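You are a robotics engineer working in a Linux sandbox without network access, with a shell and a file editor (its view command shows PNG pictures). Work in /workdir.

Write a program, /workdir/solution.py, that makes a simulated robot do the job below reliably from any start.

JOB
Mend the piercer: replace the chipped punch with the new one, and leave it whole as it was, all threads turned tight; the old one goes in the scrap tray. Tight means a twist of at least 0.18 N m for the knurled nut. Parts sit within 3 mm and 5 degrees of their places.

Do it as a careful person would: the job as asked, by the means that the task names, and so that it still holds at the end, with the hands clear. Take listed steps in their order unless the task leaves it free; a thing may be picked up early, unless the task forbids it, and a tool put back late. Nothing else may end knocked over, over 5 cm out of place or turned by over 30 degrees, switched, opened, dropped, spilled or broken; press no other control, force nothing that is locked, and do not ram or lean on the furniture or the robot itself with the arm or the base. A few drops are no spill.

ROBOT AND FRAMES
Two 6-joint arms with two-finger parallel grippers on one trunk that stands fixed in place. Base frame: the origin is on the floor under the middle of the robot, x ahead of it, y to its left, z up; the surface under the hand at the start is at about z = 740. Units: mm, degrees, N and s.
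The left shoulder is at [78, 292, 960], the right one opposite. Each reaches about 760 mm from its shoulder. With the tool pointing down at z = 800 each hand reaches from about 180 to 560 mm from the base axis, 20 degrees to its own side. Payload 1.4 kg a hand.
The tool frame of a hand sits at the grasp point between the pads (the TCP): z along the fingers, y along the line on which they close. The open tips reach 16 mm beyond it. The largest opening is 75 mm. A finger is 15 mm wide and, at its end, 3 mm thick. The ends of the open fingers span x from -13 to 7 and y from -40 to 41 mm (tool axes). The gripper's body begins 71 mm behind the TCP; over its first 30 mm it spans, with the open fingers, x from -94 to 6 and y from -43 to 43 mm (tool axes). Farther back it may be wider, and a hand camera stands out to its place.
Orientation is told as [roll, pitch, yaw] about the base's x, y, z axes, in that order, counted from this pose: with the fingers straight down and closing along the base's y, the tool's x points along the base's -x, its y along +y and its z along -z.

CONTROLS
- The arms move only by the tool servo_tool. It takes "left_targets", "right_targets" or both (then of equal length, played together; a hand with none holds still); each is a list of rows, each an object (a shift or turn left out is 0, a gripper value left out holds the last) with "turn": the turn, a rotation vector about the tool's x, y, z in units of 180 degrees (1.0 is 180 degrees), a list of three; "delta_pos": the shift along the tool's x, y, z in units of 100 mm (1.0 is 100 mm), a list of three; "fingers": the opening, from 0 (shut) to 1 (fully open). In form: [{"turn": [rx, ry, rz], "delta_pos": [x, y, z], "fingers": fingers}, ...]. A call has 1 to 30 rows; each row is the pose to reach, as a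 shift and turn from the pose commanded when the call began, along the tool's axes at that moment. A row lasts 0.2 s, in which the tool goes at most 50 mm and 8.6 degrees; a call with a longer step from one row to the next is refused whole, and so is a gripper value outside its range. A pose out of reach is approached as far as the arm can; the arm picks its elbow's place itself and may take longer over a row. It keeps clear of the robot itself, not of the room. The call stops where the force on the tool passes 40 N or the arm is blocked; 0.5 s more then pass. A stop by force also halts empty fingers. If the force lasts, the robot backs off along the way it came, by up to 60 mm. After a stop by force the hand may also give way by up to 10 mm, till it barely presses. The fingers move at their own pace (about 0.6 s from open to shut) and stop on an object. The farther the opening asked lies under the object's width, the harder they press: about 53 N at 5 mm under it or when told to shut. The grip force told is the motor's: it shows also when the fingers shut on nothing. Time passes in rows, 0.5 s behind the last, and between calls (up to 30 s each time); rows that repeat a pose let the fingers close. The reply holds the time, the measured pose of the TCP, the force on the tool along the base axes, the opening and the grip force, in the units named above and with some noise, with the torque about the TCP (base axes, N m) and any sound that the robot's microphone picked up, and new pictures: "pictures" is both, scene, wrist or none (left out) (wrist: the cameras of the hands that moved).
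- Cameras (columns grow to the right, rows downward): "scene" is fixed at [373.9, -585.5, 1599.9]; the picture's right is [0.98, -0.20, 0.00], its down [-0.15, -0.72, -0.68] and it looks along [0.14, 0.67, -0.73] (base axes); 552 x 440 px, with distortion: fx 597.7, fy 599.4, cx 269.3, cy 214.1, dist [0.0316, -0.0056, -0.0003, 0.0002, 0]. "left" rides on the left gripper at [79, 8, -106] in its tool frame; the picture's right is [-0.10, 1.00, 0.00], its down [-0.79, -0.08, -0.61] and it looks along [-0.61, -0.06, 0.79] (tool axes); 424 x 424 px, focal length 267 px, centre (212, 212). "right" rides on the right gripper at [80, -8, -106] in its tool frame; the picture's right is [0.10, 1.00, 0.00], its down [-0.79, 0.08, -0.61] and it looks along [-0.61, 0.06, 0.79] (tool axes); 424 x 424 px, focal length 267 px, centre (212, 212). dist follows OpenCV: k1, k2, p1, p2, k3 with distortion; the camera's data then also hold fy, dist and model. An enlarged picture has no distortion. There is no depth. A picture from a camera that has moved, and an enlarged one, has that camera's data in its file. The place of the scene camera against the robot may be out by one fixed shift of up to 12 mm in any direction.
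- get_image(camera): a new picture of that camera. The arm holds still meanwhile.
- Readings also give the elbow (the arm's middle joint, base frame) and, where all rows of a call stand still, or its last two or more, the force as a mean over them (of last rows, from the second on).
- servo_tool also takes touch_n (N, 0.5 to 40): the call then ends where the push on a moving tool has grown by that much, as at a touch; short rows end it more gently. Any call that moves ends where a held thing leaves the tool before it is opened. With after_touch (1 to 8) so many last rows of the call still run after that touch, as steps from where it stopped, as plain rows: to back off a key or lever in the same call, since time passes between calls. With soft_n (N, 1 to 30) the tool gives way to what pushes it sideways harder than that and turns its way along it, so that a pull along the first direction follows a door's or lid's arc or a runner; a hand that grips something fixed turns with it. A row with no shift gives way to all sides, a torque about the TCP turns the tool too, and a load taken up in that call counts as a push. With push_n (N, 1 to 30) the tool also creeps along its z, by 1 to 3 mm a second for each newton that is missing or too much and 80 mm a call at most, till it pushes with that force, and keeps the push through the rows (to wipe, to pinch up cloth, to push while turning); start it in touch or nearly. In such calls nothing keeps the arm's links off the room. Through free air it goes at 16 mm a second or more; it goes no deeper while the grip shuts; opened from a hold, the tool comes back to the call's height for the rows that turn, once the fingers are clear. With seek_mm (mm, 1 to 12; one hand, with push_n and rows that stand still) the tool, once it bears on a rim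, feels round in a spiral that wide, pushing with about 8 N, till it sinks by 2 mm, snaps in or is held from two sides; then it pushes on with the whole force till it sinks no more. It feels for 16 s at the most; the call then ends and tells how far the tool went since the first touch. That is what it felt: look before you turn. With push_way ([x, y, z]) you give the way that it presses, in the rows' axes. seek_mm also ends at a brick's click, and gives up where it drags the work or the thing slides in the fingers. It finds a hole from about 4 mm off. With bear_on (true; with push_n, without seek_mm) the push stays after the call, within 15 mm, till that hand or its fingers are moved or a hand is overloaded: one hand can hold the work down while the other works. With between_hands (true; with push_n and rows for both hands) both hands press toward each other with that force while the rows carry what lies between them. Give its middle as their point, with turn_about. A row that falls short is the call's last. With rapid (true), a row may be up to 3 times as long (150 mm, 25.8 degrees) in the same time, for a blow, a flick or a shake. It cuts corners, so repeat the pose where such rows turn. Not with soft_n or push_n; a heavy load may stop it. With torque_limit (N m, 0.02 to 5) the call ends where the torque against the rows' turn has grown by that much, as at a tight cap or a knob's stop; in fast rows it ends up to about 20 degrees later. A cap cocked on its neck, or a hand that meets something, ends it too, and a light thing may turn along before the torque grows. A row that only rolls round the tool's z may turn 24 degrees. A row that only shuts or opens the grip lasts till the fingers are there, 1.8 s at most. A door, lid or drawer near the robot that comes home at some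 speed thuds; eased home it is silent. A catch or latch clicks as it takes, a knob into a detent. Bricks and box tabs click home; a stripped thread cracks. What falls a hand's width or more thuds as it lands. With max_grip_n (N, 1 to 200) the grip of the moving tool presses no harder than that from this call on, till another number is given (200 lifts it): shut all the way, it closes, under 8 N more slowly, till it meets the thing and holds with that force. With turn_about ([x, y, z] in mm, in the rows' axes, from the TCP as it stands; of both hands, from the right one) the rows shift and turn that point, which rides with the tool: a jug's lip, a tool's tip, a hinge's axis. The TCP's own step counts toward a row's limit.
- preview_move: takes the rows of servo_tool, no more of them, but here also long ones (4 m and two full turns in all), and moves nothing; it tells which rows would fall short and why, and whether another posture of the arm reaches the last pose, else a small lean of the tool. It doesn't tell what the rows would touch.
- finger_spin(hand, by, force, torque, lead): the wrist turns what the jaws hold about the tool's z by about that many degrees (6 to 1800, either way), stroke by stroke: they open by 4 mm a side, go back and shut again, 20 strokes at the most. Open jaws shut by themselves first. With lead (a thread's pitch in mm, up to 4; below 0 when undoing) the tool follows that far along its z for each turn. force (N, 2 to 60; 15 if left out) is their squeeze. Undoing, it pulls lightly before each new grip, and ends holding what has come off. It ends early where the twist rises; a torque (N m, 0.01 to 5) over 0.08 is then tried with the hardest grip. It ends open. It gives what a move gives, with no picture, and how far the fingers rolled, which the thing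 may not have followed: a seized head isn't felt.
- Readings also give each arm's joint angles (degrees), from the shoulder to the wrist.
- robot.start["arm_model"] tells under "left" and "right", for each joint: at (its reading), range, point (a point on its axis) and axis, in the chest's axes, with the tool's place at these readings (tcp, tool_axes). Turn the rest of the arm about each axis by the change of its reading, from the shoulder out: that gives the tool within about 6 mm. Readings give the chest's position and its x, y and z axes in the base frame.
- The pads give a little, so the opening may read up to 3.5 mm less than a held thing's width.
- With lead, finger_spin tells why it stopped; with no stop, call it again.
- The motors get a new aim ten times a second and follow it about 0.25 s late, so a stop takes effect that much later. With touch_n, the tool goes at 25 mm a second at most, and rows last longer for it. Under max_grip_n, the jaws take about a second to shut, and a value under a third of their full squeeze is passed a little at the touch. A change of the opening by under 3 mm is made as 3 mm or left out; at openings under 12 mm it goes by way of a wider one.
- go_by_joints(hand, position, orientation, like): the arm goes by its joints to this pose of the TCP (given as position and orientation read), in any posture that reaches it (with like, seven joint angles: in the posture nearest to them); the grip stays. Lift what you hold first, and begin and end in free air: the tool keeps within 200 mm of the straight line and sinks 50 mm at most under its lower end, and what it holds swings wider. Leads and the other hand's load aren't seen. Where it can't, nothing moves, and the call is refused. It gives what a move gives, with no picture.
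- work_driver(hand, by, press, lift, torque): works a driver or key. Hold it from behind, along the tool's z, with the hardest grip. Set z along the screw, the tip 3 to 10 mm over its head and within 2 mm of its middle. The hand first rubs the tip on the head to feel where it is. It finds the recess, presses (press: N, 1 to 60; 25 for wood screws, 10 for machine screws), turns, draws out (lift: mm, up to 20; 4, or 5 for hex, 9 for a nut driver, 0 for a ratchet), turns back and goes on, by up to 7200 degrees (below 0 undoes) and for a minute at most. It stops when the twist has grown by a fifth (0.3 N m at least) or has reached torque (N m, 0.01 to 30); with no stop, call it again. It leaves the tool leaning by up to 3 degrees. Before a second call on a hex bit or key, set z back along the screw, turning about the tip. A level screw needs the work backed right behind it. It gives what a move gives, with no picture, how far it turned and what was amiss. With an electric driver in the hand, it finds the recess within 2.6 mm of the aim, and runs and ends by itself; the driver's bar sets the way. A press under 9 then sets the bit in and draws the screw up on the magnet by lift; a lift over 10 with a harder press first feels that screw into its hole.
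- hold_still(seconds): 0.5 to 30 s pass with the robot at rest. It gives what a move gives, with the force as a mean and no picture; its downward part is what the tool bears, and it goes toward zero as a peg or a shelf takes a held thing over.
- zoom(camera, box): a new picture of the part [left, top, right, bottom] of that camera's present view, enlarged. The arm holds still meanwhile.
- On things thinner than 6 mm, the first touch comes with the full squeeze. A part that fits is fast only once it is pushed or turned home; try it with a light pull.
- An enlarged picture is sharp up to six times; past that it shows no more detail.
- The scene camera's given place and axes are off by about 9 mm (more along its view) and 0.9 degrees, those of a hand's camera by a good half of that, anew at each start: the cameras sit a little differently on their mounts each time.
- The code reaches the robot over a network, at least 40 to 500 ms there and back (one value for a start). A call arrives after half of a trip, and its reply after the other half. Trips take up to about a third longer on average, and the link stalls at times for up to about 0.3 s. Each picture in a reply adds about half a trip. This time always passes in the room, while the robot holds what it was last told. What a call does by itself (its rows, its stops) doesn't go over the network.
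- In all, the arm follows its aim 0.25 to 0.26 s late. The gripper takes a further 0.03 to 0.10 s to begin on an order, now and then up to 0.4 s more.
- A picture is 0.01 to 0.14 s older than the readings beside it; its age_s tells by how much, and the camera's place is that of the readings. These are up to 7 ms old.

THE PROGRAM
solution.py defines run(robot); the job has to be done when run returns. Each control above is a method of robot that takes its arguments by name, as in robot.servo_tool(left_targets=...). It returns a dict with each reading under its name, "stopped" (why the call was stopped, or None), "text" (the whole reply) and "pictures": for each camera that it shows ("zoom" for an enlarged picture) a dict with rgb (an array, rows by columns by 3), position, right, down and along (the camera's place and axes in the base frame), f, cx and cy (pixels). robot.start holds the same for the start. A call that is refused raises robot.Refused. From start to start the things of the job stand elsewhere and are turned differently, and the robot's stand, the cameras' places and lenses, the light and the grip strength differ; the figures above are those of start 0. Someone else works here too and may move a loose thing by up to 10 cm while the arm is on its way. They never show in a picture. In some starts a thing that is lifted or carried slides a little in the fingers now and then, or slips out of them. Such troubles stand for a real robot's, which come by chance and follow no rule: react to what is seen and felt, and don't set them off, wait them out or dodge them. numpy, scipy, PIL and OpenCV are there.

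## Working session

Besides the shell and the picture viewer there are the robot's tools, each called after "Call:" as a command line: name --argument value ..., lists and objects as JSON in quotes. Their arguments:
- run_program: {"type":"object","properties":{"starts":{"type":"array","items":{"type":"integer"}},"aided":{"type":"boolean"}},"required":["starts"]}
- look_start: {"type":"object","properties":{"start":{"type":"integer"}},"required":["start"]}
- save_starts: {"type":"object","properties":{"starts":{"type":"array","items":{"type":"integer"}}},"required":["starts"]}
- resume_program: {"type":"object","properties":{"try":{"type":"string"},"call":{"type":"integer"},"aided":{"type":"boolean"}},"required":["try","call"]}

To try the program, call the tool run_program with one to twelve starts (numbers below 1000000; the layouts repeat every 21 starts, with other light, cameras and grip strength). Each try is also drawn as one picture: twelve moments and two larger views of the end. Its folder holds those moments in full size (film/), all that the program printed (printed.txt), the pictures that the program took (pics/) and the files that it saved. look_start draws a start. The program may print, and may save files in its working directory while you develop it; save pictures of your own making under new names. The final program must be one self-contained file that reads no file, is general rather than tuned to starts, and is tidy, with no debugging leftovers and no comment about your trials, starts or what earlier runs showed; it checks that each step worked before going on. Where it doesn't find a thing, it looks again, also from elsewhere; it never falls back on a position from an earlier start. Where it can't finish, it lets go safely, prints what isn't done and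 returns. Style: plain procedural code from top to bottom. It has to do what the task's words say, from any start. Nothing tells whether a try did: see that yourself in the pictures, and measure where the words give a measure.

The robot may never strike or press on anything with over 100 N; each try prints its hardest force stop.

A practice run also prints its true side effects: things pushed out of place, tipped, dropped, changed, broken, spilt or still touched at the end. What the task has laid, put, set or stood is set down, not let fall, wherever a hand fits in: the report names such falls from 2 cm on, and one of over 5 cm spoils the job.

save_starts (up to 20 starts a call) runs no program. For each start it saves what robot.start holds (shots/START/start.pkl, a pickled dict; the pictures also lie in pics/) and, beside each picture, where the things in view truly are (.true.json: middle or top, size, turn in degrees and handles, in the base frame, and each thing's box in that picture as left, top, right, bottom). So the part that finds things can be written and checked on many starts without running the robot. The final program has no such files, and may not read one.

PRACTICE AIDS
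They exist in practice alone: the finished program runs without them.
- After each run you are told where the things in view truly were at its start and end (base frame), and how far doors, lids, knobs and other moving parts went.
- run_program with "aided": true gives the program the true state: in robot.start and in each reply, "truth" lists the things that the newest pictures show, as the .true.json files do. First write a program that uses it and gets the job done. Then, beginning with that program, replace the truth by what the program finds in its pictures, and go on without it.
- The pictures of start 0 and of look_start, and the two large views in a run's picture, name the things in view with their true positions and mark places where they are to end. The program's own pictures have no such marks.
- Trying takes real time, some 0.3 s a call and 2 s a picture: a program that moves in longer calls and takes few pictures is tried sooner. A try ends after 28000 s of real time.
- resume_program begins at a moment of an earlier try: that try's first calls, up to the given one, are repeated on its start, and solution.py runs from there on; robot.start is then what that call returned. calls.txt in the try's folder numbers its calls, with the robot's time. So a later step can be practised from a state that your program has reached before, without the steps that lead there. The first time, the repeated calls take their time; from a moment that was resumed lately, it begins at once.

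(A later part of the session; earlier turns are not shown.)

Call:
run_program --starts '[130,131,132,133,134,135,136,137,138,139,140,141]'

```text
start 130: the program ran to its end; ended at 1536 s after 701 calls; force stops 0; side effects: none; picture: runs/030_start130/film.png
truly, at the start (base frame, mm): thin punch middle [501.0, 56.0, 792.0], turned -90.0 degrees; thin punch middle [501.0, -16.0, 792.0], turned -90.0 degrees; new punch middle [588.0, -204.0, 780.0], turned -88.0 degrees; retainer plate middle [501.0, 20.0, 777.0], turned -90.0 degrees; knurled nut middle [501.0, 104.0, 790.0], turned -90.0 degrees; knurled nut middle [501.0, -64.0, 790.0], turned -90.0 degrees; chipped punch middle [501.0, 20.0, 792.0], turned -90.0 degrees; scrap tray top [531.0, 225.0, 756.0], turned 90.0 degrees; scrap tray middle [531.0, 225.0, 764.0], turned -90.0 degrees; repair board middle [481.0, 20.0, 746.0], turned -90.0 degrees; punch holder middle [501.0, 20.0, 775.0], turned -90.0 degrees; punch stand middle [541.0, -180.0, 758.0], turned -90.0 degrees
truly, at the end (base frame, mm): thin punch middle [500.0, 56.0, 792.0], turned -90.0 degrees; thin punch middle [500.0, -16.0, 792.0], turned -90.0 degrees; new punch middle [500.0, 20.0, 792.0], turned -43.0 degrees; retainer plate middle [500.0, 19.0, 777.0], turned -90.0 degrees; knurled nut middle [500.0, 104.0, 790.0], turned -32.0 degrees; knurled nut middle [500.0, -64.0, 790.0], turned -36.0 degrees; chipped punch middle [536.0, 226.0, 784.0], turned -45.0 degrees; scrap tray top [531.0, 225.0, 756.0], turned 90.0 degrees; scrap tray middle [531.0, 225.0, 764.0], turned -90.0 degrees; folded work shirt middle [489.0, 546.0, 769.0], turned -89.0 degrees; punch stand middle [541.0, -180.0, 758.0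], turned -90.0 degrees; folded work shirt middle [506.0, 551.0, 749.0], turned -91.0 degrees; repair board middle [481.0, 20.0, 746.0], turned -90.0 degrees; punch holder middle [500.0, 20.0, 775.0], turned -90.0 degrees
The left nut is tight, at a twist of 0.49 N m.
The right nut is tight, at a twist of 0.48 N m.
The piercer is mended.

start 131: the program ran to its end; ended at 1695 s after 777 calls; force stops 0; side effects: none; picture: runs/030_start131/film.png
truly, at the start (base frame, mm): thin punch middle [501.0, 106.0, 792.0], turned -90.0 degrees; thin punch middle [501.0, 34.0, 792.0], turned -90.0 degrees; new punch middle [479.0, -158.0, 780.0], turned -102.0 degrees; retainer plate middle [501.0, 70.0, 777.0], turned -90.0 degrees; knurled nut middle [501.0, 154.0, 790.0], turned -90.0 degrees; knurled nut middle [501.0, -14.0, 790.0], turned -90.0 degrees; chipped punch middle [501.0, 70.0, 792.0], turned -90.0 degrees; scrap tray top [531.0, 275.0, 756.0], turned 90.0 degrees; punch holder middle [501.0, 70.0, 775.0], turned -90.0 degrees; repair board middle [481.0, 70.0, 746.0], turned -90.0 degrees; scrap tray middle [531.0, 275.0, 764.0], turned -90.0 degrees; punch stand middle [541.0, -130.0, 758.0], turned -90.0 degrees
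truly, at the end (base frame, mm): thin punch middle [500.0, 106.0, 792.0], turned -88.0 degrees; thin punch middle [500.0, 34.0, 792.0], turned -90.0 degrees; new punch middle [501.0, 70.0, 792.0], turned -102.0 degrees; retainer plate middle [500.0, 69.0, 777.0], turned -91.0 degrees; knurled nut middle [501.0, 154.0, 790.0], turned -18.0 degrees; knurled nut middle [500.0, -14.0, 790.0], turned -144.0 degrees; chipped punch middle [534.0, 270.0, 784.0], turned -30.0 degrees; scrap tray top [531.0, 275.0, 756.0], turned 90.0 degrees; folded work shirt middle [490.0, 596.0, 769.0], turned -89.0 degrees; scrap tray middle [531.0, 275.0, 764.0], turned -90.0 degrees; punch stand middle [541.0, -130.0, 758.0], turned -90.0 degrees; folded work shirt middle [507.0, 601.0, 749.0], turned -91.0 degrees; repair board middle [481.0, 70.0, 746.0], turned -90.0 degrees; punch holder middle [500.0, 70.0, 775.0], turned -90.0 degrees
The left nut is tight, at a twist of 0.46 N m.
The right nut is tight, at a twist of 0.46 N m.
The piercer is mended.

start 132: the program ran to its end; ended at 1866 s after 826 calls; force stops 0; side effects: none; picture: runs/030_start132/film.png
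truly, at the start (base frame, mm): thin punch middle [501.0, 56.0, 792.0], turned -90.0 degrees; thin punch middle [501.0, -16.0, 792.0], turned -90.0 degrees; new punch middle [606.0, -191.0, 780.0], turned 136.0 degrees; retainer plate middle [501.0, 20.0, 777.0], turned -90.0 degrees; knurled nut middle [501.0, 104.0, 790.0], turned -90.0 degrees; knurled nut middle [501.0, -64.0, 790.0], turned -90.0 degrees; chipped punch middle [501.0, 20.0, 792.0], turned -90.0 degrees; scrap tray top [531.0, 225.0, 756.0], turned 90.0 degrees; punch stand middle [541.0, -180.0, 758.0], turned -90.0 degrees; repair board middle [481.0, 20.0, 746.0], turned -90.0 degrees; punch holder middle [501.0, 20.0, 775.0], turned -90.0 degrees; scrap tray middle [531.0, 225.0, 764.0], turned -90.0 degrees
truly, at the end (base frame, mm): thin punch middle [501.0, 56.0, 792.0], turned -92.0 degrees; thin punch middle [500.0, -16.0, 792.0], turned -90.0 degrees; new punch middle [501.0, 20.0, 792.0], turned 178.0 degrees; retainer plate middle [500.0, 21.0, 777.0], turned -90.0 degrees; knurled nut middle [501.0, 104.0, 790.0], turned -79.0 degrees; knurled nut middle [501.0, -64.0, 790.0], turned -28.0 degrees; chipped punch middle [537.0, 228.0, 784.0], turned -45.0 degrees; scrap tray top [531.0, 225.0, 756.0], turned 90.0 degrees; scrap tray middle [531.0, 225.0, 764.0], turned -90.0 degrees; folded work shirt middle [489.0, 546.0, 769.0], turned -89.0 degrees; punch stand middle [541.0, -180.0, 758.0], turned -90.0 degrees; folded work shirt middle [506.0, 551.0, 749.0], turned -91.0 degrees; repair board middle [481.0, 20.0, 746.0], turned -90.0 degrees; punch holder middle [501.0, 20.0, 775.0], turned -90.0 degrees
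Looking again: the left nut is not where it was.
Looking again: the left nut is not where it was.
The left nut is tight, at a twist of 0.44 N m.
The right nut is tight, at a twist of 0.50 N m.
The piercer is mended.

start 133: the program ran to its end; ended at 1508 s after 678 calls; force stops 0; side effects: none; picture: runs/030_start133/film.png
truly, at the start (base frame, mm): thin punch middle [501.0, 56.0, 792.0], turned -90.0 degrees; thin punch middle [501.0, -16.0, 792.0], turned -90.0 degrees; new punch middle [619.0, -153.0, 780.0], turned 146.0 degrees; retainer plate middle [501.0, 20.0, 777.0], turned -90.0 degrees; knurled nut middle [501.0, 104.0, 790.0], turned -90.0 degrees; knurled nut middle [501.0, -64.0, 790.0], turned -90.0 degrees; chipped punch middle [501.0, 20.0, 792.0], turned -90.0 degrees; scrap tray top [531.0, 225.0, 756.0], turned 90.0 degrees; repair board middle [481.0, 20.0, 746.0], turned -90.0 degrees; punch holder middle [501.0, 20.0, 775.0], turned -90.0 degrees; scrap tray middle [531.0, 225.0, 764.0], turned -90.0 degrees; punch stand middle [541.0, -180.0, 758.0], turned -90.0 degrees
truly, at the end (base frame, mm): thin punch middle [500.0, 56.0, 792.0], turned -90.0 degrees; thin punch middle [500.0, -16.0, 792.0], turned -89.0 degrees; new punch middle [500.0, 20.0, 792.0], turned -169.0 degrees; retainer plate middle [501.0, 20.0, 777.0], turned -90.0 degrees; knurled nut middle [500.0, 104.0, 790.0], turned -30.0 degrees; knurled nut middle [500.0, -64.0, 790.0], turned -18.0 degrees; chipped punch middle [535.0, 226.0, 784.0], turned -46.0 degrees; scrap tray top [531.0, 225.0, 756.0], turned 90.0 degrees; scrap tray middle [531.0, 225.0, 764.0], turned -90.0 degrees; folded work shirt middle [489.0, 546.0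, 769.0], turned -89.0 degrees; punch stand middle [541.0, -180.0, 758.0], turned -90.0 degrees; folded work shirt middle [506.0, 551.0, 749.0], turned -91.0 degrees; repair board middle [481.0, 20.0, 746.0], turned -90.0 degrees; punch holder middle [500.0, 20.0, 775.0], turned -90.0 degrees
The left nut is tight, at a twist of 0.43 N m.
The right nut is tight, at a twist of 0.60 N m.
The piercer is mended.

start 134: the program ran to its end; ended at 1591 s after 793 calls; force stops 0; side effects: none; picture: runs/030_start134/film.png
truly, at the start (base frame, mm): thin punch middle [501.0, 106.0, 792.0], turned -90.0 degrees; thin punch middle [501.0, 34.0, 792.0], turned -90.0 degrees; new punch middle [488.0, -148.0, 780.0], turned 26.0 degrees; retainer plate middle [501.0, 70.0, 777.0], turned -90.0 degrees; knurled nut middle [501.0, 154.0, 790.0], turned -90.0 degrees; knurled nut middle [501.0, -14.0, 790.0], turned -90.0 degrees; chipped punch middle [501.0, 70.0, 792.0], turned -90.0 degrees; scrap tray top [531.0, 275.0, 756.0], turned 90.0 degrees; punch holder middle [501.0, 70.0, 775.0], turned -90.0 degrees; repair board middle [481.0, 70.0, 746.0], turned -90.0 degrees; scrap tray middle [531.0, 275.0, 764.0], turned -90.0 degrees; punch stand middle [541.0, -130.0, 758.0], turned -90.0 degrees
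truly, at the end (base frame, mm): thin punch middle [499.0, 106.0, 792.0], turned -90.0 degrees; thin punch middle [499.0, 34.0, 792.0], turned -90.0 degrees; new punch middle [500.0, 70.0, 792.0], turned 25.0 degrees; retainer plate middle [499.0, 70.0, 777.0], turned -91.0 degrees; knurled nut middle [500.0, 154.0, 790.0], turned -14.0 degrees; knurled nut middle [499.0, -14.0, 790.0], turned -135.0 degrees; chipped punch middle [532.0, 273.0, 784.0], turned -31.0 degrees; scrap tray top [531.0, 275.0, 756.0], turned 90.0 degrees; scrap tray middle [531.0, 275.0, 764.0], turned -90.0 degrees; folded work shirt middle [489.0, 596.0, 769.0], turned -89.0 degrees; punch stand middle [541.0, -130.0, 758.0], turned -90.0 degrees; folded work shirt middle [506.0, 601.0, 749.0], turned -91.0 degrees; repair board middle [481.0, 70.0, 746.0], turned -90.0 degrees; punch holder middle [499.0, 70.0, 775.0], turned -90.0 degrees
The left nut is tight, at a twist of 0.45 N m.
The right nut is tight, at a twist of 0.47 N m.
The piercer is mended.

start 135: the program ran to its end; ended at 1979 s after 780 calls; force stops 0; side effects: none; picture: runs/030_start135/film.png
truly, at the start (base frame, mm): thin punch middle [501.0, 106.0, 792.0], turned -90.0 degrees; thin punch middle [501.0, 34.0, 792.0], turned -90.0 degrees; new punch middle [539.0, -167.0, 780.0], turned 91.0 degrees; retainer plate middle [501.0, 70.0, 777.0], turned -90.0 degrees; knurled nut middle [501.0, 154.0, 790.0], turned -90.0 degrees; knurled nut middle [501.0, -14.0, 790.0], turned -90.0 degrees; chipped punch middle [501.0, 70.0, 792.0], turned -90.0 degrees; scrap tray top [531.0, 275.0, 756.0], turned 90.0 degrees; scrap tray middle [531.0, 275.0, 764.0], turned -90.0 degrees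; punch holder middle [501.0, 70.0, 775.0], turned -90.0 degrees; repair board middle [481.0, 70.0, 746.0], turned -90.0 degrees; punch stand middle [541.0, -130.0, 758.0], turned -90.0 degrees
truly, at the end (base frame, mm): thin punch middle [499.0, 106.0, 792.0], turned -91.0 degrees; thin punch middle [498.0, 34.0, 792.0], turned -91.0 degrees; new punch middle [498.0, 70.0, 792.0], turned 90.0 degrees; retainer plate middle [498.0, 69.0, 777.0], turned -91.0 degrees; knurled nut middle [500.0, 154.0, 790.0], turned -18.0 degrees; knurled nut middle [498.0, -14.0, 790.0], turned -141.0 degrees; chipped punch middle [534.0, 271.0, 784.0], turned -30.0 degrees; scrap tray top [531.0, 275.0, 756.0], turned 90.0 degrees; folded work shirt middle [490.0, 596.0, 769.0], turned -89.0 degrees; scrap tray middle [531.0, 275.0, 764.0], turned -90.0 degrees; punch stand middle [541.0, -130.0, 758.0], turned -90.0 degrees; folded work shirt middle [507.0, 601.0, 749.0], turned -91.0 degrees; punch holder middle [499.0, 70.0, 775.0], turned -91.0 degrees; repair board middle [481.0, 70.0, 746.0], turned -90.0 degrees
The left nut is tight, at a twist of 0.54 N m.
The right nut is tight, at a twist of 0.48 N m.
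The piercer is mended.

start 136: the program ran to its end; ended at 1538 s after 748 calls; force stops 0; side effects: none; picture: runs/030_start136/film.png
truly, at the start (base frame, mm): thin punch middle [501.0, 56.0, 792.0], turned -90.0 degrees; thin punch middle [501.0, -16.0, 792.0], turned -90.0 degrees; new punch middle [600.0, -180.0, 780.0], turned -70.0 degrees; retainer plate middle [501.0, 20.0, 777.0], turned -90.0 degrees; knurled nut middle [501.0, 104.0, 790.0], turned -90.0 degrees; knurled nut middle [501.0, -64.0, 790.0], turned -90.0 degrees; chipped punch middle [501.0, 20.0, 792.0], turned -90.0 degrees; scrap tray top [531.0, 225.0, 756.0], turned 90.0 degrees; scrap tray middle [531.0, 225.0, 764.0], turned -90.0 degrees; punch holder middle [501.0, 20.0, 775.0], turned -90.0 degrees; repair board middle [481.0, 20.0, 746.0], turned -90.0 degrees; punch stand middle [541.0, -180.0, 758.0], turned -90.0 degrees; folded work shirt middle [490.0, 546.0, 769.0], turned -89.0 degrees; folded work shirt middle [507.0, 551.0, 749.0], turned -91.0 degrees
truly, at the end (base frame, mm): thin punch middle [500.0, 56.0, 792.0], turned -90.0 degrees; thin punch middle [500.0, -16.0, 792.0], turned -90.0 degrees; new punch middle [500.0, 20.0, 792.0], turned -25.0 degrees; retainer plate middle [501.0, 19.0, 777.0], turned -90.0 degrees; knurled nut middle [500.0, 104.0, 790.0], turned -31.0 degrees; knurled nut middle [500.0, -64.0, 790.0], turned -29.0 degrees; chipped punch middle [534.0, 226.0, 784.0], turned -44.0 degrees; scrap tray top [531.0, 225.0, 756.0], turned 90.0 degrees; scrap tray middle [531.0, 225.0, 764.0], turned -90.0 degrees; folded work shirt middle [490.0, 546.0, 769.0], turned -89.0 degrees; punch stand middle [541.0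, -180.0, 758.0], turned -90.0 degrees; folded work shirt middle [507.0, 551.0, 749.0], turned -91.0 degrees; repair board middle [481.0, 20.0, 746.0], turned -90.0 degrees; punch holder middle [500.0, 20.0, 775.0], turned -90.0 degrees
Looking again: the plate has slipped.
The left nut is tight, at a twist of 0.49 N m.
Looking again: the right nut has slipped.
The right nut is tight, at a twist of 0.42 N m.
The piercer is mended.

start 137: the program ran to its end; ended at 1737 s after 731 calls; force stops 0; side effects: none; picture: runs/030_start137/film.png
truly, at the start (base frame, mm): thin punch middle [501.0, 106.0, 792.0], turned -90.0 degrees; thin punch middle [501.0, 34.0, 792.0], turned -90.0 degrees; new punch middle [557.0, -95.0, 780.0], turned 16.0 degrees; retainer plate middle [501.0, 70.0, 777.0], turned -90.0 degrees; knurled nut middle [501.0, 154.0, 790.0], turned -90.0 degrees; knurled nut middle [501.0, -14.0, 790.0], turned -90.0 degrees; chipped punch middle [501.0, 70.0, 792.0], turned -90.0 degrees; scrap tray top [529.0, 246.0, 756.0], turned -82.0 degrees; scrap tray middle [529.0, 246.0, 764.0], turned 98.0 degrees; punch stand middle [541.0, -131.0, 758.0], turned -91.0 degrees; punch holder middle [501.0, 70.0, 775.0], turned -90.0 degrees; repair board middle [481.0, 70.0, 746.0], turned -90.0 degrees
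truly, at the end (base frame, mm): thin punch middle [500.0, 107.0, 792.0], turned -90.0 degrees; thin punch middle [500.0, 35.0, 792.0], turned -90.0 degrees; new punch middle [500.0, 70.0, 792.0], turned 46.0 degrees; retainer plate middle [501.0, 71.0, 777.0], turned -90.0 degrees; knurled nut middle [500.0, 155.0, 790.0], turned -15.0 degrees; knurled nut middle [500.0, -13.0, 790.0], turned -60.0 degrees; chipped punch middle [526.0, 248.0, 784.0], turned -31.0 degrees; scrap tray top [529.0, 246.0, 756.0], turned -82.0 degrees; folded work shirt middle [489.0, 596.0, 769.0], turned -89.0 degrees; punch stand middle [541.0, -131.0, 758.0], turned -91.0 degrees; scrap tray middle [529.0, 246.0, 764.0], turned 98.0 degrees; folded work shirt middle [506.0, 601.0, 749.0], turned -91.0 degrees; repair board middle [481.0, 70.0, 746.0], turned -90.0 degrees; punch holder middle [500.0, 71.0, 775.0], turned -90.0 degrees
The left nut is tight, at a twist of 0.46 N m.
The right nut is tight, at a twist of 0.50 N m.
The piercer is mended.

start 138: the program ran to its end; ended at 1757 s after 845 calls; force stops 0; side effects: none; picture: runs/030_start138/film.png
truly, at the start (base frame, mm): thin punch middle [501.0, 156.0, 792.0], turned -90.0 degrees; thin punch middle [501.0, 84.0, 792.0], turned -90.0 degrees; new punch middle [614.0, -100.0, 780.0], turned 5.0 degrees; retainer plate middle [501.0, 120.0, 777.0], turned -90.0 degrees; knurled nut middle [501.0, 204.0, 790.0], turned -90.0 degrees; knurled nut middle [501.0, 36.0, 790.0], turned -90.0 degrees; chipped punch middle [501.0, 120.0, 792.0], turned -90.0 degrees; scrap tray top [531.0, 325.0, 756.0], turned 90.0 degrees; repair board middle [481.0, 120.0, 746.0], turned -90.0 degrees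; punch holder middle [501.0, 120.0, 775.0], turned -90.0 degrees; scrap tray middle [531.0, 325.0, 764.0], turned -90.0 degrees; punch stand middle [541.0, -80.0, 758.0], turned -90.0 degrees
truly, at the end (base frame, mm): thin punch middle [500.0, 156.0, 792.0], turned -90.0 degrees; thin punch middle [500.0, 84.0, 792.0], turned -90.0 degrees; new punch middle [501.0, 120.0, 792.0], turned 4.0 degrees; retainer plate middle [500.0, 120.0, 777.0], turned -91.0 degrees; knurled nut middle [500.0, 204.0, 790.0], turned -16.0 degrees; knurled nut middle [500.0, 36.0, 790.0], turned -128.0 degrees; chipped punch middle [529.0, 321.0, 784.0], turned -32.0 degrees; scrap tray top [531.0, 325.0, 756.0], turned 90.0 degrees; scrap tray middle [531.0, 325.0, 764.0], turned -90.0 degrees; folded work shirt middle [489.0, 646.0, 769.0], turned -89.0 degrees; punch stand middle [541.0, -80.0, 758.0], turned -90.0 degrees; folded work shirt middle [506.0, 651.0, 749.0], turned -91.0 degrees; repair board middle [481.0, 120.0, 746.0], turned -90.0 degrees; punch holder middle [500.0, 120.0, 775.0], turned -90.0 degrees
The left nut is tight, at a twist of 0.47 N m.
The right nut is tight, at a twist of 0.47 N m.
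The piercer is mended.

start 139: the program ran to its end; ended at 1692 s after 795 calls; force stops 0; side effects: none; picture: runs/030_start139/film.png
truly, at the start (base frame, mm): thin punch middle [501.0, 56.0, 792.0], turned -90.0 degrees; thin punch middle [501.0, -16.0, 792.0], turned -90.0 degrees; new punch middle [593.0, -215.0, 780.0], turned 113.0 degrees; retainer plate middle [501.0, 20.0, 777.0], turned -90.0 degrees; knurled nut middle [501.0, 104.0, 790.0], turned -90.0 degrees; knurled nut middle [501.0, -64.0, 790.0], turned -90.0 degrees; chipped punch middle [501.0, 20.0, 792.0], turned -90.0 degrees; scrap tray top [531.0, 225.0, 756.0], turned 90.0 degrees; repair board middle [481.0, 20.0, 746.0], turned -90.0 degrees; punch stand middle [541.0, -180.0, 758.0], turned -90.0 degrees; punch holder middle [501.0, 20.0, 775.0], turned -90.0 degrees; scrap tray middle [531.0, 225.0, 764.0], turned -90.0 degrees
truly, at the end (base frame, mm): thin punch middle [500.0, 56.0, 792.0], turned -90.0 degrees; thin punch middle [500.0, -16.0, 792.0], turned -89.0 degrees; new punch middle [500.0, 20.0, 792.0], turned 161.0 degrees; retainer plate middle [500.0, 20.0, 777.0], turned -91.0 degrees; knurled nut middle [500.0, 104.0, 790.0], turned -31.0 degrees; knurled nut middle [500.0, -64.0, 790.0], turned -137.0 degrees; chipped punch middle [536.0, 226.0, 784.0], turned -45.0 degrees; scrap tray top [531.0, 225.0, 756.0], turned 90.0 degrees; scrap tray middle [531.0, 225.0, 764.0], turned -90.0 degrees; folded work shirt middle [489.0, 546.0, 769.0], turned -89.0 degrees; punch stand middle [541.0, -180.0, 758.0], turned -90.0 degrees; folded work shirt middle [506.0, 551.0, 749.0], turned -91.0 degrees; repair board middle [481.0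, 20.0, 746.0], turned -90.0 degrees; punch holder middle [500.0, 20.0, 775.0], turned -90.0 degrees
The left nut is tight, at a twist of 0.41 N m.
The right nut is tight, at a twist of 0.45 N m.
The piercer is mended.

start 140: the program ran to its end; ended at 1831 s after 821 calls; force stops 0; side effects: none; picture: runs/030_start140/film.png
truly, at the start (base frame, mm): thin punch middle [501.0, 6.0, 792.0], turned -90.0 degrees; thin punch middle [501.0, -66.0, 792.0], turned -90.0 degrees; new punch middle [506.0, -256.0, 780.0], turned 143.0 degrees; retainer plate middle [501.0, -30.0, 777.0], turned -90.0 degrees; knurled nut middle [501.0, 54.0, 790.0], turned -90.0 degrees; knurled nut middle [501.0, -114.0, 790.0], turned -90.0 degrees; chipped punch middle [501.0, -30.0, 792.0], turned -90.0 degrees; scrap tray top [531.0, 175.0, 756.0], turned 90.0 degrees; repair board middle [481.0, -30.0, 746.0], turned -90.0 degrees; punch holder middle [501.0, -30.0, 775.0], turned -90.0 degrees; scrap tray middle [531.0, 175.0, 764.0], turned -90.0 degrees; punch stand middle [541.0, -230.0, 758.0], turned -90.0 degrees
truly, at the end (base frame, mm): thin punch middle [501.0, 7.0, 792.0], turned -90.0 degrees; thin punch middle [501.0, -65.0, 792.0], turned -90.0 degrees; new punch middle [501.0, -29.0, 792.0], turned -156.0 degrees; retainer plate middle [501.0, -29.0, 777.0], turned -90.0 degrees; knurled nut middle [501.0, 54.0, 790.0], turned -31.0 degrees; knurled nut middle [500.0, -114.0, 790.0], turned -1.0 degrees; chipped punch middle [536.0, 174.0, 784.0], turned -45.0 degrees; scrap tray top [531.0, 175.0, 756.0], turned 90.0 degrees; scrap tray middle [531.0, 175.0, 764.0], turned -90.0 degrees; folded work shirt middle [489.0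, 496.0, 769.0], turned -89.0 degrees; punch stand middle [541.0, -230.0, 758.0], turned -90.0 degrees; folded work shirt middle [506.0, 501.0, 749.0], turned -91.0 degrees; repair board middle [481.0, -30.0, 746.0], turned -90.0 degrees; punch holder middle [501.0, -30.0, 775.0], turned -90.0 degrees
The left nut is tight, at a twist of 0.47 N m.
The right nut is tight, at a twist of 0.43 N m.
The piercer is mended.

start 141: the program ran to its end; ended at 2048 s after 834 calls; force stops 0; side effects: none; picture: runs/030_start141/film.png
truly, at the start (base frame, mm): thin punch middle [501.0, 56.0, 792.0], turned -90.0 degrees; thin punch middle [501.0, -16.0, 792.0], turned -90.0 degrees; new punch middle [455.0, -179.0, 780.0], turned 80.0 degrees; retainer plate middle [501.0, 20.0, 777.0], turned -90.0 degrees; knurled nut middle [501.0, 104.0, 790.0], turned -90.0 degrees; knurled nut middle [501.0, -64.0, 790.0], turned -90.0 degrees; chipped punch middle [501.0, 20.0, 792.0], turned -90.0 degrees; scrap tray top [531.0, 225.0, 756.0], turned 90.0 degrees; punch holder middle [501.0, 20.0, 775.0], turned -90.0 degrees; repair board middle [481.0, 20.0, 746.0], turned -90.0 degrees; scrap tray middle [531.0, 225.0, 764.0], turned -90.0 degrees; punch stand middle [541.0, -180.0, 758.0], turned -90.0 degrees
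truly, at the end (base frame, mm): thin punch middle [500.0, 56.0, 792.0], turned -90.0 degrees; thin punch middle [500.0, -16.0, 792.0], turned -90.0 degrees; new punch middle [500.0, 20.0, 792.0], turned 64.0 degrees; retainer plate middle [500.0, 20.0, 777.0], turned -90.0 degrees; knurled nut middle [500.0, 104.0, 790.0], turned -34.0 degrees; knurled nut middle [500.0, -64.0, 790.0], turned -23.0 degrees; chipped punch middle [536.0, 226.0, 784.0], turned -46.0 degrees; scrap tray top [531.0, 225.0, 756.0], turned 90.0 degrees; scrap tray middle [531.0, 225.0, 764.0], turned -90.0 degrees; folded work shirt middle [490.0, 546.0, 769.0], turned -89.0 degrees; punch stand middle [541.0, -180.0, 758.0], turned -90.0 degrees; folded work shirt middle [507.0, 551.0, 749.0], turned -91.0 degrees; repair board middle [481.0, 20.0, 746.0], turned -90.0 degrees; punch holder middle [500.0, 20.0, 775.0], turned -90.0 degrees
The left nut is tight, at a twist of 0.52 N m.
The right nut is tight, at a twist of 0.39 N m.
The piercer is mended.
```

```bash
cd /workdir; ls; cmp solution.py dev/solution_030.py && echo same; wc -l solution.py; ls runs | tail -20
```

```text
__pycache__
dev
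mine
pics
runs
shots
solution.py
src
src_022
src_026
src_027
src_030
start0
same
1627 solution.py
029_start112
029_start114
029_start121
029_start124
029_start81
029_start84
029_start86
029_start87
030_start130
030_start131
030_start132
030_start133
030_start134
030_start135
030_start136
030_start137
030_start138
030_start139
030_start140
030_start141
```

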